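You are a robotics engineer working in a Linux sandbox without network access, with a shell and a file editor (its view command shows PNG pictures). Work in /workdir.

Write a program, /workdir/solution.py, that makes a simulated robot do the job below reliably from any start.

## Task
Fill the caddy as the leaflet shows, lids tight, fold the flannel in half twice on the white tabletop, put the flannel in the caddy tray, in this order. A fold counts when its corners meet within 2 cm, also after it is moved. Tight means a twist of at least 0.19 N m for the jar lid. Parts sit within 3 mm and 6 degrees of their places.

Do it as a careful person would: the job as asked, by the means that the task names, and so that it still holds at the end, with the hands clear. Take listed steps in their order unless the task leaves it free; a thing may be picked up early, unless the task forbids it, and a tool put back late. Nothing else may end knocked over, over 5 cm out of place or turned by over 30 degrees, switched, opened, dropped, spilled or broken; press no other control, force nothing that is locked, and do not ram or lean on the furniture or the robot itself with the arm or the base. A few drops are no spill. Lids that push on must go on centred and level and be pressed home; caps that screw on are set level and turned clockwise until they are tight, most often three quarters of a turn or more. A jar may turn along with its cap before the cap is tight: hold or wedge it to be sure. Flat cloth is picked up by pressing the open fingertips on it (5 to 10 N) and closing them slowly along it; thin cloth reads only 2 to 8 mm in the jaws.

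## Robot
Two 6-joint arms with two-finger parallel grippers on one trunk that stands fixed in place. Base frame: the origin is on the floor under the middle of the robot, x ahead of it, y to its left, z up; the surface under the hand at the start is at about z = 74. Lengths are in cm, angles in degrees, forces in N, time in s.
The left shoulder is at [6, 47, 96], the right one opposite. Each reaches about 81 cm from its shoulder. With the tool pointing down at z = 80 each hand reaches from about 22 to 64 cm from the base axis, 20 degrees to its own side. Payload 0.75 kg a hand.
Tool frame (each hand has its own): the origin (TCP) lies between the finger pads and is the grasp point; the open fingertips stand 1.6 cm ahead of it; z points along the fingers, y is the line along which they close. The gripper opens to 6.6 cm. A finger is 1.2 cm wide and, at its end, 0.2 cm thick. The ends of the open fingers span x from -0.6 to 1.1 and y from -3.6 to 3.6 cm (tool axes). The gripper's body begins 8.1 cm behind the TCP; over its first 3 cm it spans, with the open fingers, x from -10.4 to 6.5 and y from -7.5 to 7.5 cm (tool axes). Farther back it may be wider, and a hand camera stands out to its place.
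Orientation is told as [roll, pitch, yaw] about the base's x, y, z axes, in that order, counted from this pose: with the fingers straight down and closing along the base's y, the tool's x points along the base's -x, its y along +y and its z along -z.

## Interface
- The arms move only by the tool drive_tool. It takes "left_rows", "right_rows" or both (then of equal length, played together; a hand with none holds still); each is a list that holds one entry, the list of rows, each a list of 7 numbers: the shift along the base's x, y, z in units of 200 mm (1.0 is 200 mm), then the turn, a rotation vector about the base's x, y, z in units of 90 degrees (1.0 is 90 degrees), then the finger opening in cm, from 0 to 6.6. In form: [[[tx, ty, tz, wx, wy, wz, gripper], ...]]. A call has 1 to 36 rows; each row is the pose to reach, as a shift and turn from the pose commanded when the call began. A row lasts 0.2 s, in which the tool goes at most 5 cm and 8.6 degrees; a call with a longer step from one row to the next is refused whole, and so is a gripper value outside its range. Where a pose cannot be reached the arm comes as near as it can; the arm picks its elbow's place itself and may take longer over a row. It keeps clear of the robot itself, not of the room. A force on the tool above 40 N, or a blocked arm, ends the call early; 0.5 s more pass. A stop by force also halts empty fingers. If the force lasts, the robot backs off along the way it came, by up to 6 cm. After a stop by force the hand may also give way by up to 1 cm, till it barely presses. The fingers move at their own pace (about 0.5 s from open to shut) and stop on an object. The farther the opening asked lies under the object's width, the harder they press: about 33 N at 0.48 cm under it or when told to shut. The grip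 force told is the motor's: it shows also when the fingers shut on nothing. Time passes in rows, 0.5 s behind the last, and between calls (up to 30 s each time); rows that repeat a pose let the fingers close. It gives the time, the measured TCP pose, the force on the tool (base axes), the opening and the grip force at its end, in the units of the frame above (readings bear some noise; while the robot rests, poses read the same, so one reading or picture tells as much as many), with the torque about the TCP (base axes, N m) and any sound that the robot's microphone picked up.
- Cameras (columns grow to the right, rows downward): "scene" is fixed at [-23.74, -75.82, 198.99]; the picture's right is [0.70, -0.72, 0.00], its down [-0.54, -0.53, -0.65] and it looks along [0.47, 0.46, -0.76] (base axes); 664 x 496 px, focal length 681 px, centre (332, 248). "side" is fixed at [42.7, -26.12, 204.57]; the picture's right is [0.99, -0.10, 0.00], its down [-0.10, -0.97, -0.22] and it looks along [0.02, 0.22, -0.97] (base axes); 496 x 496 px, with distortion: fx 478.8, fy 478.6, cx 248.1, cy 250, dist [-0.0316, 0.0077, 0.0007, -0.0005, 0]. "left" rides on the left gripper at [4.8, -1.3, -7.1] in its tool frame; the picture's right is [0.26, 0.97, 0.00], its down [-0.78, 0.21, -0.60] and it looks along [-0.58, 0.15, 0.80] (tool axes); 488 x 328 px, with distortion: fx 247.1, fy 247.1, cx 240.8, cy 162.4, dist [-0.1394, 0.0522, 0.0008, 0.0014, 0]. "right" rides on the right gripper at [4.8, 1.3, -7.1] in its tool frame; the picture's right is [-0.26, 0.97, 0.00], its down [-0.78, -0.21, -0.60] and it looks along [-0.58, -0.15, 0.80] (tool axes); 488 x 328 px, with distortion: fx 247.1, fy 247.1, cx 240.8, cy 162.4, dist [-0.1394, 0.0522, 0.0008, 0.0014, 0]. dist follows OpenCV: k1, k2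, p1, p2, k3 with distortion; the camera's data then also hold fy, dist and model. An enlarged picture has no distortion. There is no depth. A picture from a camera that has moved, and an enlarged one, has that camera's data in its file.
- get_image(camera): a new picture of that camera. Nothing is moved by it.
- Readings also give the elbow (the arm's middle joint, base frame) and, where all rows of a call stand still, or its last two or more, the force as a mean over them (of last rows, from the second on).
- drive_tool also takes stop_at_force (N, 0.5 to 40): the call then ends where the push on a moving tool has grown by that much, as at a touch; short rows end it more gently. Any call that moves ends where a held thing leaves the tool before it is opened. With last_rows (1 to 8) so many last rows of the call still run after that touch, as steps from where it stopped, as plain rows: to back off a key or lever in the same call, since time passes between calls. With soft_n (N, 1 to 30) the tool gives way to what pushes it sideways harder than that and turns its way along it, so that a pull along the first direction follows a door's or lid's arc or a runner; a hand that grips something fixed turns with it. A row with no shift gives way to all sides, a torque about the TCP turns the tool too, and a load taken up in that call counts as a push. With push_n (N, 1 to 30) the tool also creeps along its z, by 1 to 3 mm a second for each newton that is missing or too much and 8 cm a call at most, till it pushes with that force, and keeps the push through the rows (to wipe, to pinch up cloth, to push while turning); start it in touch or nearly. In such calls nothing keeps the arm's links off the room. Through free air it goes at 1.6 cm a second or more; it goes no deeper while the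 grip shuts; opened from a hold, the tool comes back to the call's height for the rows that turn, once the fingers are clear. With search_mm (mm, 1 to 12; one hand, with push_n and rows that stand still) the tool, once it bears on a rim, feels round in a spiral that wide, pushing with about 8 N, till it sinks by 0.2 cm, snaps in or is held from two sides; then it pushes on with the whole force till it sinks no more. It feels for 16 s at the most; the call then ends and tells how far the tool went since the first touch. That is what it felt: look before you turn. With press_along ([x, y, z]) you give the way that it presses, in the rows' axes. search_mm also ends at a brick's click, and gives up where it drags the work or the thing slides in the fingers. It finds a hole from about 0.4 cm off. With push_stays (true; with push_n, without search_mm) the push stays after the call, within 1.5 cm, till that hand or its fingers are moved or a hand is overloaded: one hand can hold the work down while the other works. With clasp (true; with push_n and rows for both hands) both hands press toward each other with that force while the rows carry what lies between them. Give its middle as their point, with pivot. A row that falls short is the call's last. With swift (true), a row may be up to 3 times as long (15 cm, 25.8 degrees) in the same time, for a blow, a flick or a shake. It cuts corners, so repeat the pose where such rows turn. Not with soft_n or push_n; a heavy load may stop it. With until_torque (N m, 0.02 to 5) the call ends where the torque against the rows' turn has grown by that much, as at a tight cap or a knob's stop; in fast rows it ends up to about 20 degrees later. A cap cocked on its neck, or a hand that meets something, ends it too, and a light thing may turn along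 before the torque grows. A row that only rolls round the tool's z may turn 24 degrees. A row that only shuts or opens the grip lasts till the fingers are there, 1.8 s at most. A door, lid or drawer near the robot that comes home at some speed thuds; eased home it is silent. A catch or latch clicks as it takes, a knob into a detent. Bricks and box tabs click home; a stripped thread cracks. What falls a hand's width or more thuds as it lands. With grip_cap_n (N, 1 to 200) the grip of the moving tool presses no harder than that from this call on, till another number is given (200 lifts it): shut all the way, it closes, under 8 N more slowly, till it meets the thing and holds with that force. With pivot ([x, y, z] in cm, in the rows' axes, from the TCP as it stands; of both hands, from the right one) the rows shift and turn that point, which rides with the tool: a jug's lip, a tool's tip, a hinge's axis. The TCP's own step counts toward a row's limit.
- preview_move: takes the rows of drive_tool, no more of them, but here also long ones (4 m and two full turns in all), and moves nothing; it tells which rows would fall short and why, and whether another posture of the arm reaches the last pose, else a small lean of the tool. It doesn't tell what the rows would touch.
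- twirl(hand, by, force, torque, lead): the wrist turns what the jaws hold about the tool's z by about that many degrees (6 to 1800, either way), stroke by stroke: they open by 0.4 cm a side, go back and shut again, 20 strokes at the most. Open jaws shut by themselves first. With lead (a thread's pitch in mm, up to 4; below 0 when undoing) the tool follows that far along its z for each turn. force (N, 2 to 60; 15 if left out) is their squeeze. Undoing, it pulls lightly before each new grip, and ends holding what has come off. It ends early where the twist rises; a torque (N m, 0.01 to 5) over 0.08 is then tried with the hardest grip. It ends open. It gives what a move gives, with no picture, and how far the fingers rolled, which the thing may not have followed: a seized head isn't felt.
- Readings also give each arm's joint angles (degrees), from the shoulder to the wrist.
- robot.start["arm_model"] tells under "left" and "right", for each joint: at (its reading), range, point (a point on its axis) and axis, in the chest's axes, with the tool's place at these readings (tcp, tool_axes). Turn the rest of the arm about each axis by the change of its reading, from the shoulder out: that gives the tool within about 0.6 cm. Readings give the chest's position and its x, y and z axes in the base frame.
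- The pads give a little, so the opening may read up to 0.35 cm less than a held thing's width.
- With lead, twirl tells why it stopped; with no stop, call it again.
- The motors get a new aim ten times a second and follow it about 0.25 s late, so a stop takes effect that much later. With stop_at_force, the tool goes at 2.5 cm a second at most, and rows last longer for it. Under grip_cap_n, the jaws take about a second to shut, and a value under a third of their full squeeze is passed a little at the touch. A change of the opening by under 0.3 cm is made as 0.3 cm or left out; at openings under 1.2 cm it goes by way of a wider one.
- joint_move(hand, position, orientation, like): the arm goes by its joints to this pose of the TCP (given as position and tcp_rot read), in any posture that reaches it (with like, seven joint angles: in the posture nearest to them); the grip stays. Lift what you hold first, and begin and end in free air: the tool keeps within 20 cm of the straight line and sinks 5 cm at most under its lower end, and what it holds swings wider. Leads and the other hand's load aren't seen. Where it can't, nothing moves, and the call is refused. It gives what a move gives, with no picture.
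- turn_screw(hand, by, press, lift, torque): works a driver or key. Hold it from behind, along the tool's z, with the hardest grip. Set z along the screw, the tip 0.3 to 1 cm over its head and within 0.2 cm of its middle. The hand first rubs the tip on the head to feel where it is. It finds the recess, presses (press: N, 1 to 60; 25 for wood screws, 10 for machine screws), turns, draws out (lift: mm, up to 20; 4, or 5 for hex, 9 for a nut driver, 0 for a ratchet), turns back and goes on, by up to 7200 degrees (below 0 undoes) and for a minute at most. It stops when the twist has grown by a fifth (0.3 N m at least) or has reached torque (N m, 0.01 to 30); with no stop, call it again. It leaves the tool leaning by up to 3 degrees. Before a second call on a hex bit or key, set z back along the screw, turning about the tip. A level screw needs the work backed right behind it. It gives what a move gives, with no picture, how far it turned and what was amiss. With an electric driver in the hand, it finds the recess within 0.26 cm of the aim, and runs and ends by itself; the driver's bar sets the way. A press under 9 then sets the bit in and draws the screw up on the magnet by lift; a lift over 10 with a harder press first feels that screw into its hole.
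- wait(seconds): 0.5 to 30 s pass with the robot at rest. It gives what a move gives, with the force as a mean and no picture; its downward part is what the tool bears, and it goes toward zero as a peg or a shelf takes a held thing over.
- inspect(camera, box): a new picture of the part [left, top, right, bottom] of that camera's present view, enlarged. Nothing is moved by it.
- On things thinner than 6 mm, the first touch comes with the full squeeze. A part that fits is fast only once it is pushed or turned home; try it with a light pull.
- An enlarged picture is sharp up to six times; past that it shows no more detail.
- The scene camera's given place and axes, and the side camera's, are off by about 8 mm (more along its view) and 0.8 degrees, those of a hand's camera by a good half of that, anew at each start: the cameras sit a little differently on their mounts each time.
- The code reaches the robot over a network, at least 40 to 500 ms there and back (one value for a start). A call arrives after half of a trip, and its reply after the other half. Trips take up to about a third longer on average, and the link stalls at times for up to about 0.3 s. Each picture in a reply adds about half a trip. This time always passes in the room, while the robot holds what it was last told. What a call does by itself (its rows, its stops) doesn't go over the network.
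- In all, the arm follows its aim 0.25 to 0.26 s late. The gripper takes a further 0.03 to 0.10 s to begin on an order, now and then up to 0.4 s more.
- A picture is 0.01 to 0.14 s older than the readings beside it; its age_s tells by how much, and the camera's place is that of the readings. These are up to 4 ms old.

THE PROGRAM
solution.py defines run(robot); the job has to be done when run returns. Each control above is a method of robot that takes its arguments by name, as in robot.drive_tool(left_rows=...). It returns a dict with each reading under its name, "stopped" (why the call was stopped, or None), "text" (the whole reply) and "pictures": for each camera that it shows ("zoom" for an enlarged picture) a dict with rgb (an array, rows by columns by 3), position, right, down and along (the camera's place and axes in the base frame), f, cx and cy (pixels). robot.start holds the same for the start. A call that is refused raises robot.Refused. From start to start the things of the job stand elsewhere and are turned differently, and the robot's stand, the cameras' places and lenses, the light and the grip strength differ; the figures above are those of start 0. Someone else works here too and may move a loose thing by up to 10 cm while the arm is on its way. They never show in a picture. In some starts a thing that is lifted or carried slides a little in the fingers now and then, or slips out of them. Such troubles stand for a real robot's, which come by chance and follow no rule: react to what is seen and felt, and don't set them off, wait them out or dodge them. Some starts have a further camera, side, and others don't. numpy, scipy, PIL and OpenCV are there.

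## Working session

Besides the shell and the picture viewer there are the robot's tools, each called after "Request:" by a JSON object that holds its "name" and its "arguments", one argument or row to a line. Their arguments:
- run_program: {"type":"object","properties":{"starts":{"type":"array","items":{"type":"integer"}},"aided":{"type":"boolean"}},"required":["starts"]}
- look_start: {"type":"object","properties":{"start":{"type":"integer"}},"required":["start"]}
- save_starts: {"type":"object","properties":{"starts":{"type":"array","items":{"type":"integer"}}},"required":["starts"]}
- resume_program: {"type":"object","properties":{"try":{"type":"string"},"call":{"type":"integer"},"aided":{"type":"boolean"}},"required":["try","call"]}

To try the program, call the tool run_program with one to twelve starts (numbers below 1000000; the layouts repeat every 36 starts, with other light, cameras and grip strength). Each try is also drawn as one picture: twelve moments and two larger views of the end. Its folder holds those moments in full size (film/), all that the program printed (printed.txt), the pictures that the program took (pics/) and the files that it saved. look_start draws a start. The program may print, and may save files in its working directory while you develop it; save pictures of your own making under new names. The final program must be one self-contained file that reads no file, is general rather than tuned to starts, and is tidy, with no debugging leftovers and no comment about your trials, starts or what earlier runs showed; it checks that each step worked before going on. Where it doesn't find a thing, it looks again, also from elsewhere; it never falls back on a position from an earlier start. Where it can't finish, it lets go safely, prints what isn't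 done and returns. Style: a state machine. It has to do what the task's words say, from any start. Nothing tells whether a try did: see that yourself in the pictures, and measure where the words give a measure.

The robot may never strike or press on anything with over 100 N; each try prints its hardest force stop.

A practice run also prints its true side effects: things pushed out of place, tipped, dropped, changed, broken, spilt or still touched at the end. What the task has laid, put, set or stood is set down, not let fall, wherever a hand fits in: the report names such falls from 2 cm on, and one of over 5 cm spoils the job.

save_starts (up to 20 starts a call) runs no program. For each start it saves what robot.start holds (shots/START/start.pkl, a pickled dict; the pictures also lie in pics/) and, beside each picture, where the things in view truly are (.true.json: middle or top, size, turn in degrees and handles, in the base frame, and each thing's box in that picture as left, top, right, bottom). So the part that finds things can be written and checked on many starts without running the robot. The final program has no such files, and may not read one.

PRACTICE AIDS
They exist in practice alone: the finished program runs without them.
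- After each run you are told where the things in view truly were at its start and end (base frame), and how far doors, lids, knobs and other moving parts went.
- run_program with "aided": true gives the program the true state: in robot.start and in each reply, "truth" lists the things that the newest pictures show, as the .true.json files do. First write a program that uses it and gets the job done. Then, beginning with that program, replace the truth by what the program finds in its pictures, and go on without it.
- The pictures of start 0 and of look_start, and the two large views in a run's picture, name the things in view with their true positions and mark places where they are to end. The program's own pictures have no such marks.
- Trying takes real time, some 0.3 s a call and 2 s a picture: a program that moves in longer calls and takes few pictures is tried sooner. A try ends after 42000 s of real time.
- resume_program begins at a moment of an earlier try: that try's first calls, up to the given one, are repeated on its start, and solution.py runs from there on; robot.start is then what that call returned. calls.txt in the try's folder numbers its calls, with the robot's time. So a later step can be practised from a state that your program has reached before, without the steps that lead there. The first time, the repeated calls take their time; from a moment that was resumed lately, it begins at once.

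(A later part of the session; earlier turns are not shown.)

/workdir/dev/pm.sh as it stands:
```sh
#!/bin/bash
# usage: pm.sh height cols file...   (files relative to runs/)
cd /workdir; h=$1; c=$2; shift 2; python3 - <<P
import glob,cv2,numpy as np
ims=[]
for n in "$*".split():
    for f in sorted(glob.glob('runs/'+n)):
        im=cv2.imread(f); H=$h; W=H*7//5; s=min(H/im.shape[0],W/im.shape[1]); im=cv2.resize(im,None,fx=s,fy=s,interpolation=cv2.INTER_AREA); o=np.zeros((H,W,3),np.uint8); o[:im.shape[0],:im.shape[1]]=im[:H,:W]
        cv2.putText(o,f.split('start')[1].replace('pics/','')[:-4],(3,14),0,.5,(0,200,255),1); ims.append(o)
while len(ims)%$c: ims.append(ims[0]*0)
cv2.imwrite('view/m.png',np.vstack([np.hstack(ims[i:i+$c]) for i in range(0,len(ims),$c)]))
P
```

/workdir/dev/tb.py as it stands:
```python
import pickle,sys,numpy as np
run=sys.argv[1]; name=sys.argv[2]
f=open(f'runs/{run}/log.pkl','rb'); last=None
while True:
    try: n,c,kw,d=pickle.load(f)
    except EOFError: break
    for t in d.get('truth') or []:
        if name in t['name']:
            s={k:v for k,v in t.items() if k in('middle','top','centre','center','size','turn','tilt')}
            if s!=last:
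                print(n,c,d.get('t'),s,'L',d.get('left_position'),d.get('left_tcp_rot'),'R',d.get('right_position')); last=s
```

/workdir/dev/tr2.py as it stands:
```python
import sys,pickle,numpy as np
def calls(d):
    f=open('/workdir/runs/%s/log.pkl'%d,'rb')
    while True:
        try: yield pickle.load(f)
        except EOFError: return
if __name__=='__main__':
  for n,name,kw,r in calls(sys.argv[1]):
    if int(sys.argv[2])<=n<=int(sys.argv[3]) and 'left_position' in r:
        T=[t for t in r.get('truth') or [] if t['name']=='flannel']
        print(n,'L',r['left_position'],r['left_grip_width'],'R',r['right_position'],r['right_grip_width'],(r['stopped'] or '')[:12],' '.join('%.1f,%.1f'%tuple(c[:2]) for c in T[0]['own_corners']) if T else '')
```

Request:
{"name": "run_program", "arguments": {
  "starts": [10008,10011,10013,10015,10017],
  "aided": true
}}

```text
start 10008: the program ran to its end; ended at 973 s after 596 calls; force stops 0; side effects: none; picture: runs/156_start10008/film.png
truly, at the start (base frame, cm): caddy middle [44.4, -29.0, 75.5], turned -68.0 degrees; soaking jar middle [36.8, 34.5, 76.8], turned 49.0 degrees; ring sieve middle [37.9, 56.6, 76.3], turned -4.0 degrees; silver wash bottle middle [39.3, 24.6, 78.5], turned 122.0 degrees; eye loupe middle [27.8, 15.1, 76.2], turned 4.0 degrees; ring brush middle [43.7, 37.4, 78.5], turned -106.0 degrees; jar lid middle [26.2, 40.6, 74.7], turned 100.0 degrees; bottle cap middle [53.2, 44.6, 75.0], turned -69.0 degrees; flannel middle [48.2, 4.5, 74.2], its own corners [[31.9, 17.2, 74.1], [34.9, -11.2, 74.3], [64.5, -8.3, 74.1], [61.6, 20.2, 74.1]], 96% lying open; white tabletop top [56.2, 7.5, 74.0], turned -90.0 degrees; caddy tray top [48.7, -27.3, 74.8], turned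 -68.0 degrees
truly, at the end (base frame, cm): caddy middle [44.4, -29.0, 75.5], turned -68.0 degrees; soaking jar middle [32.6, -26.8, 77.6], turned -116.0 degrees; ring sieve middle [32.7, -26.8, 77.5], turned -103.0 degrees; silver wash bottle middle [33.5, -34.2, 79.3], turned 77.0 degrees; eye loupe middle [36.0, -40.2, 77.0], turned -2.0 degrees; ring brush middle [39.3, -35.3, 79.3], turned 154.0 degrees; jar lid middle [32.6, -26.8, 80.0], turned 141.0 degrees; bottle cap middle [33.5, -34.2, 83.4], turned -170.0 degrees; flannel middle [49.8, -27.2, 75.2], its own corners [[45.2, -36.3, 74.9], [44.8, -35.3, 75.7], [45.5, -35.5, 75.3], [45.2, -36.5, 75.0]], 26% lying open; white tabletop top [56.2, 7.5, 74.0], turned -90.0 degrees; caddy tray top [48.7, -27.3, 74.8], turned -68.0 degrees
done

start 10011: the program ran to its end; ended at 1160 s after 675 calls; force stops 0; side effects: none; picture: runs/156_start10011/film.png
truly, at the start (base frame, cm): caddy middle [41.8, -29.3, 75.5], turned -23.0 degrees; soaking jar middle [48.2, 29.2, 76.8], turned -158.0 degrees; ring sieve middle [60.0, 41.0, 76.3], turned 7.0 degrees; silver wash bottle middle [27.0, 12.1, 78.5], turned 128.0 degrees; eye loupe middle [34.7, 34.4, 76.2], turned -81.0 degrees; ring brush middle [29.8, 41.8, 78.5], turned -53.0 degrees; jar lid middle [46.7, 53.1, 74.7], turned 41.0 degrees; bottle cap middle [40.8, 40.8, 75.0], turned 143.0 degrees; flannel middle [50.0, 5.5, 74.2], its own corners [[34.6, 19.3, 74.1], [35.7, -9.2, 74.3], [65.3, -8.4, 74.1], [64.4, 20.2, 74.1]], 97% lying open; white tabletop top [56.2, 7.5, 74.0], turned -90.0 degrees; caddy tray top [43.6, -25.0, 74.8], turned -23.0 degrees
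truly, at the end (base frame, cm): caddy middle [41.8, -29.3, 75.5], turned -23.0 degrees; soaking jar middle [31.9, -36.0, 77.6], turned -21.0 degrees; ring sieve middle [32.0, -35.9, 77.5], turned -153.0 degrees; silver wash bottle middle [37.9, -40.6, 79.3], turned 54.0 degrees; eye loupe middle [44.0, -43.2, 77.0], turned -79.0 degrees; ring brush middle [42.8, -37.2, 79.3], turned 88.0 degrees; jar lid middle [31.9, -36.0, 80.0], turned -17.0 degrees; bottle cap middle [37.9, -40.6, 83.4], turned 65.0 degrees; flannel middle [43.4, -25.9, 75.2], its own corners [[46.6, -35.5, 74.9], [46.5, -34.7, 75.8], [47.5, -34.5, 75.3], [46.9, -35.5, 74.9]], 27% lying open; white tabletop top [56.2, 7.5, 74.0], turned -90.0 degrees; caddy tray top [43.6, -25.0, 74.8], turned -23.0 degrees
hand_over: the jar is not where it was
done

start 10013: the program ran to its end; ended at 1142 s after 659 calls; force stops 0; side effects: none; picture: runs/156_start10013/film.png
truly, at the start (base frame, cm): caddy middle [42.6, -23.0, 75.5], turned -103.0 degrees; soaking jar middle [37.6, 34.5, 76.8], turned 132.0 degrees; ring sieve middle [23.0, 14.5, 76.3], turned -157.0 degrees; silver wash bottle middle [47.4, 30.4, 78.5], turned -160.0 degrees; eye loupe middle [32.1, 26.0, 76.2], turned 107.0 degrees; ring brush middle [21.6, 41.1, 78.5], turned -73.0 degrees; jar lid middle [52.7, 47.9, 74.7], turned 97.0 degrees; bottle cap middle [38.5, 45.5, 75.0], turned -8.0 degrees; flannel middle [43.2, 9.5, 74.2], its own corners [[26.9, 22.2, 74.1], [29.9, -6.2, 74.3], [59.5, -3.3, 74.1], [56.6, 25.2, 74.1]], 96% lying open; white tabletop top [51.2, 12.5, 74.0], turned -90.0 degrees; caddy tray top [47.0, -24.0, 74.8], turned -103.0 degrees; leaflet middle [71.5, -2.9,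 87.3], turned -89.0 degrees
truly, at the end (base frame, cm): caddy middle [42.6, -23.0, 75.5], turned -103.0 degrees; soaking jar middle [34.2, -14.5, 77.6], turned -95.0 degrees; ring sieve middle [34.3, -14.4, 77.5], turned -43.0 degrees; silver wash bottle middle [30.7, -20.9, 79.3], turned 135.0 degrees; eye loupe middle [29.1, -27.4, 77.0], turned 53.0 degrees; ring brush middle [34.8, -25.2, 79.3], turned -88.0 degrees; jar lid middle [34.2, -14.5, 80.0], turned 52.0 degrees; bottle cap middle [30.7, -20.9, 83.4], turned -48.0 degrees; flannel middle [45.9, 4.9, 74.2], its own corners [[60.7, -2.1, 74.1], [30.9, -1.9, 74.1], [30.8, -1.5, 74.2], [60.7, -2.3, 74.3]], 49% lying open; white tabletop top [51.2, 12.5, 74.0], turned -90.0 degrees; caddy tray top [47.0, -24.0, 74.8], turned -103.0 degrees; leaflet middle [71.5, -2.9, 87.3], turned -89.0 degrees
hand_over: the cap is not where it was
fold_twice: the fingers do not hold the flannel as meant
fold_twice: the fingers do not hold the flannel as meant
fold_twice: the fingers do not hold the flannel as meant
fold_twice: the fingers do not hold the flannel as meant
not done: fold it again, put it in the tray

start 10015: the program ran to its end; ended at 1001 s after 600 calls; force stops 0; side effects: none; picture: runs/156_start10015/film.png
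truly, at the start (base frame, cm): caddy middle [45.3, -28.9, 75.5], turned -8.0 degrees; soaking jar middle [57.2, 28.4, 76.8], turned -20.0 degrees; ring sieve middle [40.3, 46.4, 76.3], turned 124.0 degrees; silver wash bottle middle [48.5, 54.2, 78.5], turned 147.0 degrees; eye loupe middle [35.8, 21.9, 76.2], turned -58.0 degrees; ring brush middle [29.2, 34.6, 78.5], turned -107.0 degrees; jar lid middle [43.2, 29.1, 74.7], turned 175.0 degrees; bottle cap middle [31.4, 28.0, 75.0], turned 62.0 degrees; flannel middle [49.9, 5.5, 74.2], its own corners [[34.3, 19.0, 74.1], [35.9, -9.5, 74.3], [65.5, -8.1, 74.1], [64.0, 20.5, 74.1]], 96% lying open; white tabletop top [56.2, 7.5, 74.0], turned -90.0 degrees; caddy tray top [45.9, -24.3, 74.8], turned -8.0 degrees
truly, at the end (base frame, cm): caddy middle [45.3, -28.9, 75.5], turned -8.0 degrees; soaking jar middle [37.6, -38.0, 77.6], turned 152.0 degrees; ring sieve middle [37.7, -38.0, 77.5], turned -157.0 degrees; silver wash bottle middle [44.6, -40.9, 79.3], turned 116.0 degrees; eye loupe middle [51.1, -41.8, 77.0], turned -25.0 degrees; ring brush middle [48.4, -34.5, 77.8], turned 49.0 degrees; jar lid middle [37.6, -38.0, 80.0], turned 155.0 degrees; bottle cap middle [44.6, -40.9, 83.4], turned -177.0 degrees; flannel middle [46.8, -24.2, 75.2], its own corners [[52.3, -32.4, 74.9], [52.5, -32.2, 75.6], [52.7, -31.7, 75.2], [52.8, -32.4, 75.0]], 26% lying open; white tabletop top [56.2, 7.5, 74.0], turned -90.0 degrees; caddy tray top [45.9, -24.3, 74.8], turned -8.0 degrees
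done

start 10017: the program ran to its end; ended at 1193 s after 622 calls; force stops 0; side effects: none; picture: runs/156_start10017/film.png
truly, at the start (base frame, cm): caddy middle [43.2, -30.4, 75.5], turned 68.0 degrees; soaking jar middle [34.2, 50.7, 76.8], turned 84.0 degrees; ring sieve middle [27.1, 32.4, 76.3], turned 25.0 degrees; silver wash bottle middle [51.3, 29.2, 78.5], turned 100.0 degrees; eye loupe middle [50.8, 36.3, 76.2], turned -110.0 degrees; ring brush middle [46.6, 45.5, 78.5], turned -60.0 degrees; jar lid middle [34.0, 21.7, 74.7], turned -101.0 degrees; bottle cap middle [27.4, 21.3, 75.0], turned 179.0 degrees; flannel middle [48.2, 4.5, 74.2], its own corners [[31.9, 17.2, 74.1], [34.9, -11.2, 74.3], [64.5, -8.3, 74.1], [61.6, 20.2, 74.1]], 96% lying open; white tabletop top [56.2, 7.5, 74.0], turned -90.0 degrees; caddy tray top [38.9, -28.7, 74.8], turned 68.0 degrees
truly, at the end (base frame, cm): caddy middle [43.2, -30.4, 75.5], turned 68.0 degrees; soaking jar middle [50.0, -40.0, 77.6], turned 150.0 degrees; ring sieve middle [50.1, -39.9, 77.5], turned 131.0 degrees; silver wash bottle middle [54.7, -34.1, 79.3], turned 34.0 degrees; eye loupe middle [57.1, -27.9, 77.0], turned 44.0 degrees; ring brush middle [51.1, -29.3, 79.3], turned 145.0 degrees; jar lid middle [50.0, -40.0, 80.0], turned -152.0 degrees; bottle cap middle [54.7, -34.1, 83.4], turned 140.0 degrees; flannel middle [45.4, -0.1, 74.2], its own corners [[60.2, -7.3, 74.1], [30.4, -6.7, 74.1], [30.2, -6.3, 74.2], [60.1, -7.6, 74.2]], 52% lying open; white tabletop top [56.2, 7.5, 74.0], turned -90.0 degrees; caddy tray top [38.9, -28.7, 74.8], turned 68.0 degrees
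fold_twice: the fingers do not hold the flannel as meant
fold_twice: the fingers do not hold the flannel as meant
fold_twice: the fingers do not hold the flannel as meant
fold_twice: the fingers do not hold the flannel as meant
not done: fold it again, put it in the tray
```

```bash
cd /workdir; grep -n "pick right brush" -A22 runs/156_start10015/debug.txt | cut -c1-230 | head -40; for s in 10008 10011 10013 10015 10017; do echo $s; grep -aE "SLID left|SCOOP left|grip " runs/156_start$s/debug.txt | cut -c1-120 | tr '\n' ' '; echo; done; ls runs/156_start10013/*.jpg | xargs -n1 basename | tr '\n' ' '
```

```text
193:pick right brush [ 1.53  0.    1.17 -1.58] fit [ 0.15 -0.03 -0.35] 0.62 55
194-gripped 1.45 0.1 [-0.07 -0.12 -0.33]
195-hold brush 1.45 [-0.06 -0.09 -0.2   0.38 -0.53] [0.12 0.05 0.23 0.63 1.73] 0.9 19
196-hold brush 1.45 [ 0.03 -0.01 -0.    0.    0.01] [0.12 0.05 0.24 0.65 1.76] 0.71 15
197-caddy_view 0.94 63 [ 46.04 -28.43  -7.13] [0.07 0.07 0.53]
198-hold brush 1.45 [ 0.01 -0.   -0.   -0.01 -0.07] [0.12 0.05 0.24 0.65 1.75] 0.67 14
199-low [-0.03 -0.02 -0.03 -0.03 -0.04 -0.08] [0.02 0.04 0.05 0.28 0.25 0.25] 1.0 46
200-enter brush 0.09 0.72 [0.13 0.37 2.08] [-3.   0.4 16. ]
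201-hold brush 1.49 [-0.09  0.03 -0.   -0.12 -0.46] [0.15 0.07 0.3  0.68 1.9 ] 0.25 5
202-low [-0.04  0.03 -0.07 -0.03 -0.03 -0.09] [0.02 0.04 0.05 0.28 0.25 0.25] 1.0 45
203-enter brush 0.03 0.49 [-0.01  0.6   1.85] [-1.6  3.3 10.3]
204-hold brush 1.45 [0. 0. 0. 0. 0.] [0.2  0.08 0.3  0.7  2.  ] 0.0 0
205-SLID brush 0.46 0.0 0.11 0.11
206-low [-0.02  0.   -0.04 -0.03 -0.03 -0.08] [0.02 0.04 0.05 0.28 0.26 0.25] 1.0 45
207-enter brush 0.03 0.44 [0.09 0.62 1.8 ] [ 0.   2.9 10.6]
208-hold brush 1.45 [0. 0. 0. 0. 0.] [0.2  0.08 0.3  0.7  2.  ] 0.0 0
209-SLID brush 1.96 0.0 0.03 0.03
210-low [-0.03  0.01 -0.03 -0.02 -0.06 -0.09] [0.02 0.04 0.05 0.27 0.26 0.25] 0.98 45
211-enter brush 0.05 0.33 [0.06 0.52 1.69] [-1.4  1.2  8.2]
212-hold brush 1.45 [0. 0. 0. 0. 0.] [0.2  0.08 0.3  0.7  2.  ] 0.0 0
213-low [-0.04  0.01 -0.05 -0.02 -0.03 -0.09] [0.02 0.04 0.05 0.28 0.26 0.25] 1.0 44
214-enter brush 0.03 0.23 [0.07 0.24 1.59] [-3.9  0.1  6.2]
215-down -0.21 -0.2 [-0.17  0.29 -0.41] [-2.6 -0.1  4.4]
10008
F2SLID left [ 6.1 -5.7 -8.4] [-0.05  0.22 -0.23] SCOOP left -0.05 0.22  | grip 0.22 Q -0.1 0.1 | ramp 0.22 Q -0.2 1.6SLID right [ 2.7  9.3 -7.8] [ 0.05 -0.19 -0.04] 
10011
F2SLID left [ 5.5 -4.3 -8.2] [ 0.04  0.02 -0.02] SCOOP left -0.02 0.24  | grip 0.24 Q 0.0 0.3 | ramp 0.24 Q -0.1 1.8SLID right [ 2.5 11.1 -6.7] [-0.11 -0.15 -0.21] 
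10013
F2SLID left [ 6.5 -3.4 -9.4] [-0.17  0.13 -0.  ] SCOOP left 0.19 0.62  | grip 0.60 Q -0.2 0.4 F2SLID left [ 5.1 -4.  -8.4] [-0.18 -0.09 -0.07] SCOOP left 0.19 0.48  | grip 0.48 Q 0.0 0.3 F2SLID left [ 6.4 -3.8 -6.9] [-0.19  0.04 -0.18] SCOOP left 0.18 0.48  | grip 0.48 Q -0.1 0.2 F2SLID left [ 5.7 -3.5 -8. ] [-0.2   0.16 -0.21] SCOOP left 0.18 0.48  | grip 0.48 Q -0.0 0.1 
10015
F2SLID left [ 6.9 -3.1 -9.2] [-0.22  0.01 -0.07] SCOOP left 0.01 0.26  | grip 0.26 Q -0.1 0.6 | ramp 0.26 Q -0.0 1.7SLID right [ 1.8 10.9 -7.9] [ 0.02 -0.06 -0.05] 
10017
F2SLID left [ 5.5 -4.1 -6.2] [-0.39 -0.04  0.06] SCOOP left 0.15 0.68  | grip 0.65 Q -0.2 0.8 F2SLID left [ 5.4 -4.2 -6.6] [-0.15  0.08 -0.13] SCOOP left 0.15 0.53  | grip 0.53 Q -0.1 0.1 F2SLID left [ 5.9 -4.4 -8. ] [-0.15  0.05 -0.13] SCOOP left 0.18 0.56  | grip 0.56 Q -0.0 0.1 F2SLID left [ 6.  -3.3 -7.6] [-0.24  0.18 -0.1 ] SCOOP left 0.16 0.65  | grip 0.65 Q 0.0 0.2 
001_pick_jar.jpg 002_hold_jar.jpg 003_hold_jar.jpg 004_pick_jar.jpg 005_hold_jar.jpg 006_hold_jar.jpg 007_hold_jar.jpg 008_caddy_.jpg 009_done_jar.jpg 010_caddy_.jpg 011_pick_sieve.jpg 012_hold_sieve.jpg 013_hold_sieve.jpg 014_pick_sieve.jpg 015_hold_sieve.jpg 016_hold_sieve.jpg 017_hold_sieve.jpg 018_caddy_.jpg 019_done_sieve.jpg 020_caddy_.jpg 021_pick_lid.jpg 022_hold_lid.jpg 023_hold_lid.jpg 024_pick_lid.jpg 025_hold_lid.jpg 026_hold_lid.jpg 027_hold_lid.jpg 028_caddy_.jpg 029_done_lid.jpg 030_caddy_.jpg 031_pick_bottle.jpg 032_hold_bottle.jpg 033_hold_bottle.jpg 034_pick_bottle.jpg 035_hold_bottle.jpg 036_hold_bottle.jpg 037_hold_bottle.jpg 038_caddy_.jpg 039_done_bottle.jpg 040_caddy_.jpg 041_pick_cap.jpg 042_trouble_.jpg 043_trouble_.jpg 044_trouble_.jpg 045_pick_cap.jpg 046_hold_cap.jpg 047_hold_cap.jpg 048_pick_cap.jpg 049_hold_cap.jpg 050_hold_cap.jpg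 051_hold_cap.jpg 052_caddy_.jpg 053_done_cap.jpg 054_caddy_.jpg 055_pick_loupe.jpg 056_hold_loupe.jpg 057_hold_loupe.jpg 058_pick_loupe.jpg 059_hold_loupe.jpg 060_hold_loupe.jpg 061_hold_loupe.jpg 062_caddy_.jpg 063_done_loupe.jpg 064_caddy_.jpg 065_pick_brush.jpg 066_hold_brush.jpg 067_hold_brush.jpg 068_pick_brush.jpg 069_hold_brush.jpg 070_hold_brush.jpg 071_hold_brush.jpg 072_caddy_.jpg 073_done_brush.jpg 074_caddy_.jpg 075_trouble_.jpg 076_trouble_.jpg 077_trouble_.jpg 078_trouble_.jpg 079_trouble_.jpg 080_trouble_.jpg 081_trouble_.jpg 082_trouble_.jpg 083_trouble_.jpg 084_trouble_.jpg 085_trouble_.jpg 086_trouble_.jpg grip.jpg lslid1.jpg lslid2.jpg lslid3.jpg lslid4.jpg 
```

```bash
cd /workdir && dev/pm.sh 300 4 156_start10008/lslid1.jpg 156_start10011/lslid1.jpg 156_start10015/lslid1.jpg 156_start10013/lslid1.jpg 156_start10013/lslid2.jpg 156_start10017/lslid1.jpg 156_start10017/lslid2.jpg 156_start10017/lslid3.jpg
```

```text
(no output)
```

View /workdir/view/m.png

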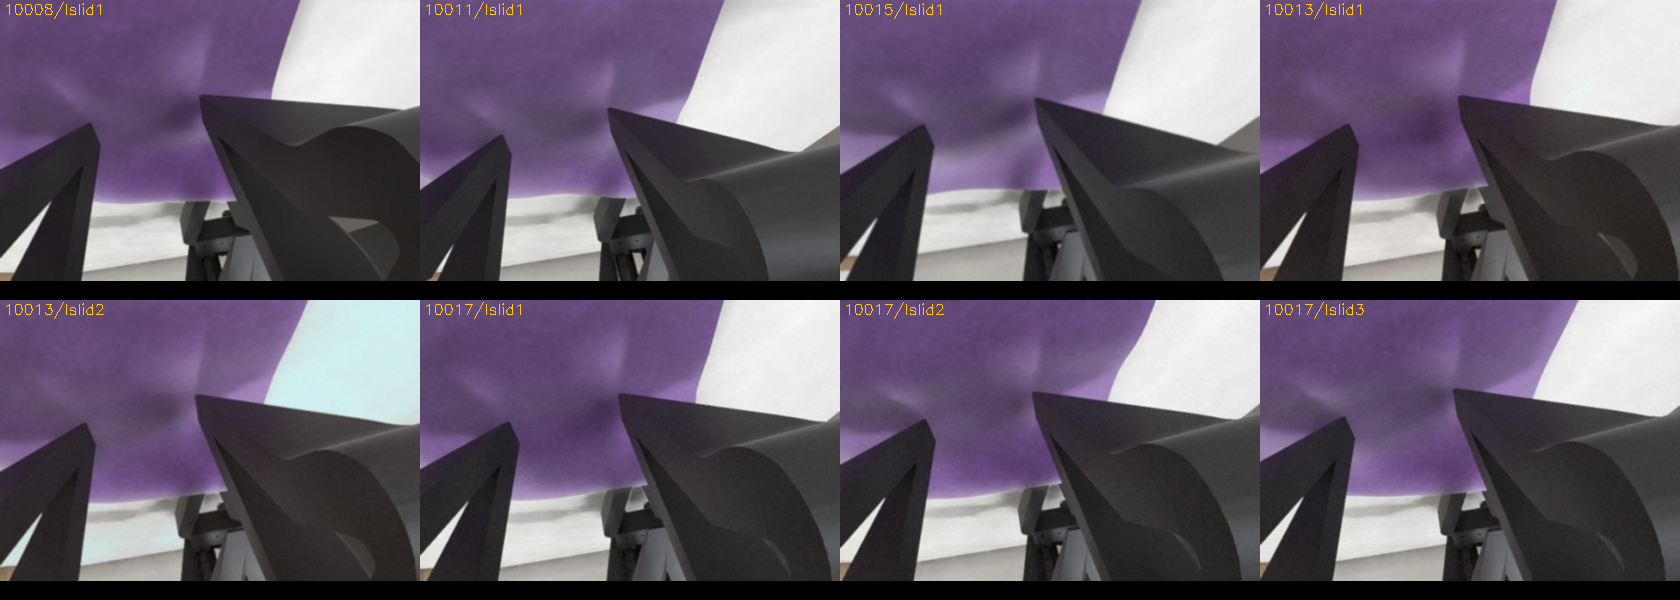

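```bash
cd /workdir && ls runs/156_start10015/*.jpg | xargs -n1 basename | tr '\n' ' ' | sed 's/.*055/055/'; dev/pm.sh 300 4 156_start10008/grip.jpg 156_start10015/grip.jpg 156_start10013/grip.jpg 156_start10017/grip.jpg; cp view/m.png view/m1.png; grep -a "pick right brush" -A30 runs/156_start10015/debug.txt | tail -8 | cut -c1-200; cat dev/tr3.py | cut -c1-250; python3 dev/tb.py 156_start10015 brush | tail -12 | cut -c1-200
```

```text
055_hold_loupe.jpg 056_hold_loupe.jpg 057_hold_loupe.jpg 058_caddy_.jpg 059_done_loupe.jpg 060_caddy_.jpg 061_pick_brush.jpg 062_hold_brush.jpg 063_hold_brush.jpg 064_pick_brush.jpg 065_hold_brush.jpg 066_hold_brush.jpg 067_hold_brush.jpg 068_caddy_.jpg 069_hold_brush.jpg 070_caddy_.jpg 071_hold_brush.jpg 072_caddy_.jpg 073_hold_brush.jpg 074_caddy_.jpg 075_hold_brush.jpg 076_caddy_.jpg 077_done_brush.jpg 078_caddy_.jpg back.jpg clamp.jpg end.jpg grip.jpg hang.jpg laid.jpg lslid1.jpg ramp.jpg scoop.jpg slid.jpg tray.jpg under.jpg low [-0.04 -0.1  -0.03 -0.04 -0.05 -0.01] [0.03 0.08 0.06 0.28 0.28 0.26] 0.89 49
seated brush [-0.07  0.12  0.03] [0.18 1.16] [0.11 0.2  0.4  1.9  1.41] 0.27 17
TRUE ring brush [ 3.88 -5.31  3.8 ] [48.4, -34.7, 77.8] 90 [76.7, 78.9]
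SEEN 471 0 [50.4  6.   3.2] [27.9 29.4 28.3 29.9] [1.  0.7 0.8 1. ] true 
DRAG [50.43  5.96  3.22] [42.  5.  0.] [(0, 0, 1.0), (0, 0, 1.0)]
SEEN 485 0 [42.   5.1  1.1] [30.  29.5 29.5 29.7] [1.  0.9 0.5 1. ] true 
DOWN left [0.38 0.38 0.5  0.31] [0.18 0.34 0.14 0.19]
DOWN right [0.56 0.44 0.56 0.69] [0.35 0.61 0.27 0.82]
import sys; sys.path.insert(0,'/workdir/dev')
from tr2 import calls
s=sys.argv[4] if len(sys.argv)>4 else 'left'
for n,name,kw,r in calls(sys.argv[1]):
    if int(sys.argv[2])<=n<=int(sys.argv[3]) and s+'_position' in r:
        print(n,len(kw.get(s+'_rows',[[]])[0]),r[s+'_position'],r[s+'_tcp_rot'],r[s+'_grip_width'],'F',r[s+'_contact_force'],'M',r[s+'_moment'],'q',r[s+'_joint angles'],(r['stopped'] or '')[:18])
452 drive_tool 703.2 {'centre': [48.5, -35.7, 82.0], 'size': [1.6, 1.6, 9.1], 'tilt': 28} L [29.87, 41.84, 102.34] [0.1, -0.8, -11.7] R [48.5, -36.26, 81.66]
453 drive_tool 705.0 {'centre': [48.5, -35.1, 81.1], 'size': [1.6, 1.6, 9.1], 'tilt': 36} L [29.87, 41.84, 102.34] [0.1, -0.8, -11.7] R [48.52, -35.84, 80.83]
454 drive_tool 706.0 {'centre': [48.5, -35.2, 82.2], 'size': [1.6, 1.6, 9.1], 'tilt': 37} L [29.87, 41.84, 102.35] [0.1, -0.8, -11.7] R [48.49, -35.91, 81.95]
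455 drive_tool 707.0 {'centre': [48.5, -35.8, 83.7], 'size': [1.6, 1.6, 9.1], 'tilt': 37} L [29.87, 41.84, 102.35] [0.1, -0.8, -11.7] R [48.5, -36.43, 83.48]
457 drive_tool 708.4 {'centre': [48.6, -35.6, 82.5], 'size': [1.6, 1.6, 9.1], 'tilt': 37} L [29.87, 41.84, 102.35] [0.1, -0.8, -11.7] R [48.58, -36.29, 82.28]
458 drive_tool 709.6 {'centre': [48.8, -35.6, 81.9], 'size': [1.6, 1.6, 9.1], 'tilt': 37} L [29.87, 41.84, 102.35] [0.1, -0.8, -11.7] R [48.71, -36.28, 81.73]
459 drive_tool 710.8 {'centre': [48.6, -35.7, 81.8], 'size': [1.6, 1.6, 9.1], 'tilt': 37} L [29.87, 41.84, 102.35] [0.1, -0.8, -11.7] R [48.6, -36.36, 81.62]
460 drive_tool 712.6 {'centre': [48.5, -35.3, 80.9], 'size': [1.6, 1.6, 9.1], 'tilt': 41} L [29.87, 41.84, 102.35] [0.1, -0.8, -11.7] R [48.54, -36.11, 80.72]
461 drive_tool 714.4 {'centre': [48.5, -34.8, 78.3], 'size': [1.6, 1.6, 9.1], 'tilt': 84} L [29.88, 41.82, 102.34] [0.1, -0.9, -11.7] R [48.45, -36.05, 78.73]
462 drive_tool 715.6 {'centre': [48.4, -34.8, 78.3], 'size': [1.6, 1.6, 9.1], 'tilt': 84} L [29.88, 41.82, 102.34] [0.1, -0.9, -11.7] R [48.43, -36.07, 78.72]
463 drive_tool 717.3 {'centre': [48.4, -34.7, 77.8], 'size': [1.6, 1.6, 9.1], 'tilt': 90} L [29.88, 41.82, 102.34] [0.1, -0.9, -11.7] R [48.41, -36.03, 78.73]
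591 drive_tool 988.5 {'centre': [48.4, -34.5, 77.8], 'size': [1.6, 1.6, 9.1], 'tilt': 90} L [29.83, 41.79, 102.02] [0.5, -0.1, -11.4] R [44.83, -24.25, 77.47]
```

View /workdir/view/m1.png

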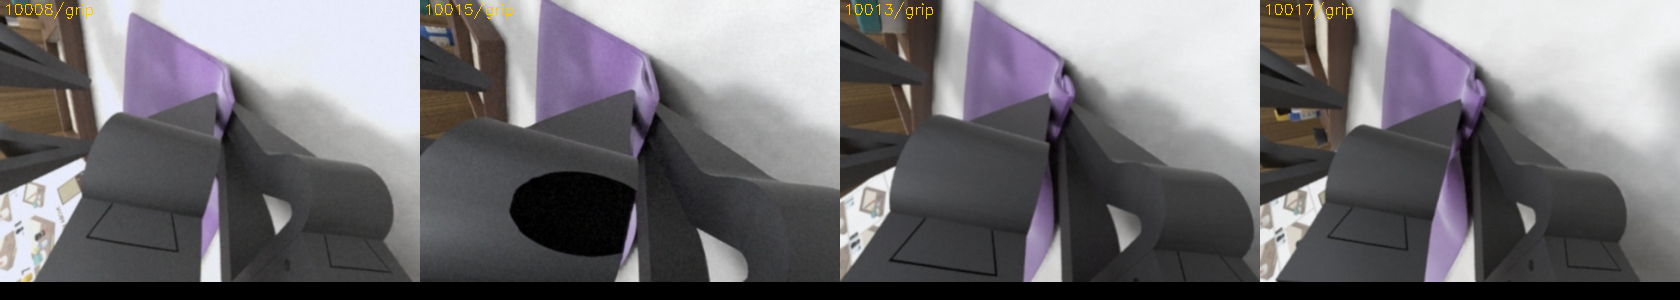

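```bash
cd /workdir && grep -a SEEN runs/156_start1001[37]/debug.txt | cut -c1-90; python3 dev/tb.py 156_start10015 brush | awk '$1>=410 && $1<=436' | cut -c1-110; python3 dev/tr3.py 156_start10015 421 436 right; python3 dev/tb.py 156_start10015 "bottle cap" | tail -3 | cut -c1-120;  python3 dev/tb.py 156_start10015 "loupe" | tail -3 | cut -c1-120; grep -ah "^enter" runs/14[3-7]_*/debug.txt runs/156*/debug.txt | grep brush | cut -c1-80; dev/pm.sh 400 3 156_start10015/067_hold_brush.jpg 156_start10015/068_caddy_.jpg 156_start10015/077_done_brush.jpg
```

```text
runs/156_start10013/debug.txt:SEEN 487 0 [43.5  9.5  5.5] [27.9 29.6 28.5 29.8] [1.  0.9 1
runs/156_start10013/debug.txt:SEEN 502 0 [42.2 10.8  1.2] [29.6 29.8 29.6 29.7] [1.  1.  0
runs/156_start10013/debug.txt:SEEN 521 1 [36.4 10.6  0.3] [30.  14.8 29.5 14.8] [1.  0.6 0
runs/156_start10013/debug.txt:SEEN 536 1 [ 46.4   4.8 -90.9] [29.9 14.8 29.9 14.9] [1.  1.
runs/156_start10013/debug.txt:SEEN 566 1 [ 46.2   5.  -90.5] [29.6 14.3 29.7 15.2] [1.  1.
runs/156_start10013/debug.txt:SEEN 597 1 [ 46.2   5.1 -90.8] [29.4 14.4 29.7 15.1] [1.  1.
runs/156_start10013/debug.txt:SEEN 630 1 [ 46.2   5.1 -91.1] [29.4 14.3 29.7 15.1] [1.  1.
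runs/156_start10017/debug.txt:SEEN 447 0 [49.3  5.   6. ] [28.  29.8 28.5 29.8] [1.  0.9 0
runs/156_start10017/debug.txt:SEEN 462 0 [42.   2.4  1.3] [29.9 29.6 29.7 29.8] [1. 1. 1. 
runs/156_start10017/debug.txt:SEEN 481 1 [36.4  2.4  0.8] [30.  14.8 29.5 14.8] [1.  0.7 0
runs/156_start10017/debug.txt:SEEN 496 1 [ 46.6   0.1 -91. ] [30.1 14.8 29.7 14.9] [1. 1. 
runs/156_start10017/debug.txt:SEEN 529 1 [ 46.5   0.4 -91.5] [29.5 14.4 29.8 15.2] [1.  1.
runs/156_start10017/debug.txt:SEEN 562 1 [ 46.5   0.4 -91.8] [29.4 14.3 29.8 15.2] [0.9 1.
runs/156_start10017/debug.txt:SEEN 595 1 [ 46.4   0.4 -91.5] [29.6 14.4 29.7 15.1] [1.  1.
419 drive_tool 661.7 {'centre': [25.8, 0.2, 80.9], 'size': [1.6, 1.6, 9.1], 'tilt': 0} L [29.88, 41.78, 102.15
421 drive_tool 669.7 {'centre': [48.4, -35.8, 91.6], 'size': [1.6, 1.6, 9.1], 'tilt': 1} L [29.87, 41.8, 102.2
422 drive_tool 670.7 {'centre': [48.6, -36.3, 91.6], 'size': [1.6, 1.6, 9.1], 'tilt': 1} L [29.87, 41.8, 102.2
424 drive_tool 672.9 {'centre': [48.8, -36.2, 83.8], 'size': [1.6, 1.6, 9.1], 'tilt': 0} L [29.87, 41.8, 102.2
426 drive_tool 674.3 {'centre': [48.5, -36.3, 82.3], 'size': [1.6, 1.6, 9.1], 'tilt': 1} L [29.88, 41.81, 102.
427 drive_tool 675.5 {'centre': [48.4, -36.4, 81.6], 'size': [1.6, 1.6, 9.1], 'tilt': 1} L [29.88, 41.81, 102.
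428 drive_tool 676.7 {'centre': [48.3, -36.4, 81.5], 'size': [1.6, 1.6, 9.1], 'tilt': 1} L [29.88, 41.81, 102.
429 drive_tool 677.9 {'centre': [48.6, -36.4, 81.7], 'size': [1.6, 1.6, 9.1], 'tilt': 0} L [29.88, 41.81, 102.
430 drive_tool 679.1 {'centre': [48.5, -36.4, 81.8], 'size': [1.6, 1.6, 9.1], 'tilt': 0} L [29.88, 41.81, 102.
431 drive_tool 680.3 {'centre': [48.5, -36.5, 81.8], 'size': [1.6, 1.6, 9.1], 'tilt': 0} L [29.88, 41.81, 102.
432 drive_tool 681.6 {'centre': [48.5, -36.5, 81.7], 'size': [1.6, 1.6, 9.1], 'tilt': 1} L [29.88, 41.81, 102.
433 drive_tool 683.4 {'centre': [48.6, -36.0, 81.4], 'size': [1.6, 1.6, 9.1], 'tilt': 5} L [29.88, 41.82, 102.
434 drive_tool 684.4 {'centre': [48.6, -36.1, 82.6], 'size': [1.6, 1.6, 9.1], 'tilt': 6} L [29.88, 41.83, 102.
435 drive_tool 685.4 {'centre': [48.6, -36.4, 83.7], 'size': [1.6, 1.6, 9.1], 'tilt': 6} L [29.88, 41.83, 102.
421 36 [48.39, -35.74, 91.49] [-2.6, -1.5, -86.6] 1.45 F [-10.1, -2.6, -0.6] M [0.1, -0.18, 0.0] q [15.3, 21.7, 0.0, 88.2, -0.9, 72.9, 102.2] 
422 1 [48.66, -36.26, 91.49] [-2.5, -1.6, -88.4] 1.45 F [-9.7, -2.4, 0.0] M [-0.1, -0.09, 0.05] q [14.6, 21.9, 0.0, 87.8, -0.9, 73.0, 103.2] 
424 6 [48.83, -36.12, 83.72] [-2.0, -1.1, -88.9] 1.45 F [2.2, 1.5, 2.5] M [-0.1, 0.2, 0.03] q [14.5, 28.4, 0.0, 93.6, -0.7, 60.2, 103.7] 
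426 2 [48.45, -36.21, 82.21] [-2.5, -1.2, -88.8] 1.45 F [1.7, 0.4, 3.1] M [-0.02, 0.23, -0.04] q [14.5, 29.6, 0.0, 94.9, -0.7, 58.2, 103.7] 
427 3 [48.43, -36.32, 81.58] [-2.5, -1.1, -88.2] 1.45 F [2.3, 1.3, 3.9] M [-0.12, 0.18, 0.07] q [14.4, 30.2, 0.0, 95.2, -0.6, 57.3, 102.9] 
428 3 [48.3, -36.35, 81.45] [-2.7, -1.2, -88.6] 1.45 F [2.7, 1.3, -5.2] M [0.11, -0.19, -0.01] q [14.4, 30.3, 0.0, 95.4, -0.6, 57.2, 103.2] 
429 3 [48.59, -36.3, 81.63] [-2.1, -1.0, -88.5] 1.45 F [-0.8, 0.3, -5.1] M [0.1, -0.15, -0.05] q [14.3, 30.2, 0.0, 95.1, -0.5, 57.0, 103.1] 
430 3 [48.51, -36.3, 81.73] [-2.1, -1.0, -88.7] 1.45 F [11.4, 2.8, -4.3] M [0.06, -0.04, -0.05] q [14.3, 30.0, 0.0, 95.4, -0.5, 56.9, 103.3] 
431 3 [48.45, -36.42, 81.75] [-2.3, -1.0, -88.7] 1.45 F [-3.3, -1.4, -0.3] M [-0.03, -0.02, 0.02] q [14.2, 29.9, 0.0, 95.4, -0.5, 57.2, 103.2] 
432 3 [48.49, -36.45, 81.67] [-2.4, -1.1, -88.6] 1.45 F [-8.2, -2.0, 2.9] M [-0.06, 0.11, 0.04] q [14.2, 30.1, 0.0, 95.3, -0.5, 57.2, 103.1] 
433 6 [48.6, -36.03, 81.22] [-1.8, -0.7, -88.6] 1.49 F [-3.0, 0.4, 16.0] M [-0.14, 0.32, -0.02] q [14.5, 30.5, 0.0, 95.5, -0.3, 55.9, 103.3] 
434 2 [48.62, -36.17, 82.34] [-1.8, -0.9, -88.4] 1.49 F [-0.1, 0.4, -6.2] M [0.11, -0.2, -0.03] q [14.5, 29.3, 0.0, 95.1, -0.5, 57.5, 103.1] 
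435 2 [48.58, -36.47, 83.43] [-2.1, -0.9, -88.9] 1.49 F [1.7, 0.2, -5.6] M [-0.04, -0.21, 0.02] q [14.1, 28.1, 0.0, 94.7, -0.4, 59.4, 103.1] 
335 drive_tool 537.7 {'centre': [44.6, -40.9, 83.3], 'size': [2.2, 2.2, 1.9], 'tilt': 0} L [29.94, 41.58, 102.64] [0.4, 
336 drive_tool 539.1 {'centre': [44.6, -40.8, 83.4], 'size': [2.2, 2.2, 1.9], 'tilt': 0} L [29.94, 41.59, 102.64] [0.4, 
445 drive_tool 696.2 {'centre': [44.6, -40.9, 83.4], 'size': [2.2, 2.2, 1.9], 'tilt': 0} L [29.88, 41.83, 102.33] [0.1, 
384 drive_tool 608.2 {'centre': [51.0, -41.8, 77.0], 'size': [4.1, 4.1, 4.4], 'tilt': 1} L [29.93, 41.87, 102.41] [0.4, 
385 drive_tool 609.5 {'centre': [51.1, -41.8, 77.0], 'size': [4.1, 4.1, 4.4], 'tilt': 1} L [29.93, 41.87, 102.42] [0.4, 
386 drive_tool 611.0 {'centre': [51.1, -41.8, 77.0], 'size': [4.1, 4.1, 4.4], 'tilt': 0} L [29.93, 41.87, 102.42] [0.4, 
enter brush 0.05 -0.12 [ 0.02 -0.02  1.24] [1.9 0.6 4.3]
enter brush 0.03 0.02 [ 0.03 -0.02  1.38] [1.6 0.1 4.3]
enter brush 0.02 0.12 [0.04 0.03 1.48] [0.6 0.9 3.6]
enter brush 0.03 -0.1 [-0.11 -0.18  1.26] [0.4 0.4 3.7]
enter brush 0.04 0.73 [0.11 0.03 2.09] [-7.3 -0.6 17.3]
enter brush 0.04 -0.02 [-0.11 -0.04  1.34] [1.2 0.2 3.7]
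enter brush 0.04 -0.1 [0.   0.03 1.26] [0.9 2.2 3.9]
enter brush 0.22 0.15 [ 0.08 -0.05  1.51] [-6.1 -4.   1.9]
enter brush 0.06 0.02 [-0.12  0.05  1.38] [1.2 0.5 3.3]
enter brush 0.02 0.08 [ 0.07 -0.05  1.44] [3.1 0.5 4. ]
enter brush 0.03 0.02 [0.05 0.12 1.38] [1.5 0.1 4.5]
enter brush 0.04 0.02 [-0.04 -0.06  1.38] [0.6 0.2 3.6]
enter brush 0.03 -0.08 [0.04 0.03 1.28] [1.8 0.5 4.4]
enter brush 0.04 0.05 [ 0.03 -0.01  1.41] [-0.8 -0.8  2.5]
enter brush 0.03 -0.02 [-0.05  0.01  1.34] [1.4 1.1 2.9]
enter brush 0.03 -0.07 [-0.01 -0.04  1.29] [2.3 0.9 4. ]
enter brush 0.07 0.5 [0.29 0.05 1.86] [-2.2 -0.4 15.4]
enter brush 0.04 0.03 [0.1  0.05 1.39] [ 2.6 -0.8  4.2]
enter brush 0.04 0.11 [0.11 0.04 1.47] [1.6 0.9 3.6]
enter brush 0.03 -0.17 [-0.09 -0.05  1.19] [0.4 0.1 4.4]
enter brush 0.03 0.12 [-0.01  0.04  1.48] [2.7 1.5 5. ]
enter brush 0.04 0.54 [0.1  0.07 1.9 ] [-5.  -2.2 18.2]
enter brush 0.02 0.47 [0.07 0.05 1.83] [-2.7 -1.4 17.6]
enter brush 0.09 -0.03 [-0.14  0.1   1.33] [1.2 0.7 3.5]
enter brush 0.33 0.06 [0.16 0.08 1.42] [1.8 2.6 3.3]
enter brush 0.02 0.08 [0.   0.03 1.44] [1.5 0.7 3.6]
enter brush 0.04 -0.0 [-0.01 -0.06  1.36] [2.4 0.5 3.8]
enter brush 0.05 0.01 [-0.12  0.07  1.37] [1.4 1.2 4.2]
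enter brush 0.05 -0.03 [ 0.06 -0.02  1.34] [ 1.7 -0.5  4.1]
enter brush 0.06 -0.11 [ 0.09 -0.11  1.25] [1.9 1.  3.1]
enter brush 0.05 -0.13 [ 0.   -0.05  1.23] [ 0.7 -0.3  3.5]
enter brush 0.02 -0.1 [-0.13  0.11  1.26] [0.  0.2 3.8]
enter brush 0.07 -0.08 [0.01 0.02 1.28] [1.7 2.3 3.4]
enter brush 0.09 0.08 [ 0.09 -0.    1.44] [1.6 1.1 2.9]
enter brush 0.03 0.09 [-0.07  0.07  1.45] [ 0.2 -1.   3.4]
enter brush 0.09 -0.09 [-0.16 -0.03  1.27] [0.5 0.1 3.7]
enter brush 0.02 -0.16 [-0.02 -0.09  1.2 ] [0.5 1.2 3.4]
enter brush 0.04 0.16 [0.06 0.08 1.52] [0.5 0.  2.6]
enter brush 0.16 0.02 [-0.   -0.05  1.38] [ 1.8 -0.3  4. ]
enter brush 0.05 0.58 [0.16 0.12 1.94] [-2.1  0.  16.9]
enter brush 0.05 0.45 [ 0.04 -0.05  1.81] [-2.9 -0.7 16.8]
enter brush 0.04 0.51 [-0.04 -0.07  1.87] [-3.7 -1.4 16.8]
enter brush 0.04 0.57 [0.16 0.16 1.93] [-4.4 -1.5 17.1]
enter brush 0.02 0.52 [ 0.12 -0.06  1.88] [-3.4 -0.8 17.1]
enter brush 0.14 0.04 [-0.16 -0.11  1.4 ] [2.6 0.8 3.7]
enter brush 0.03 -0.03 [-0.04  0.01  1.33] [1.7 0.5 4.8]
enter brush 0.09 0.72 [0.13 0.37 2.08] [-3.   0.4 16. ]
enter brush 0.03 0.49 [-0.01  0.6   1.85] [-1.6  3.3 10.3]
enter brush 0.03 0.44 [0.09 0.62 1.8 ] [ 0.   2.9 10.6]
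enter brush 0.05 0.33 [0.06 0.52 1.69] [-1.4  1.2  8.2]
enter brush 0.03 0.23 [0.07 0.24 1.59] [-3.9  0.1  6.2]
enter brush 0.09 0.01 [-0.1  -0.04  1.37] [-2.3 -1.   3.5]
```

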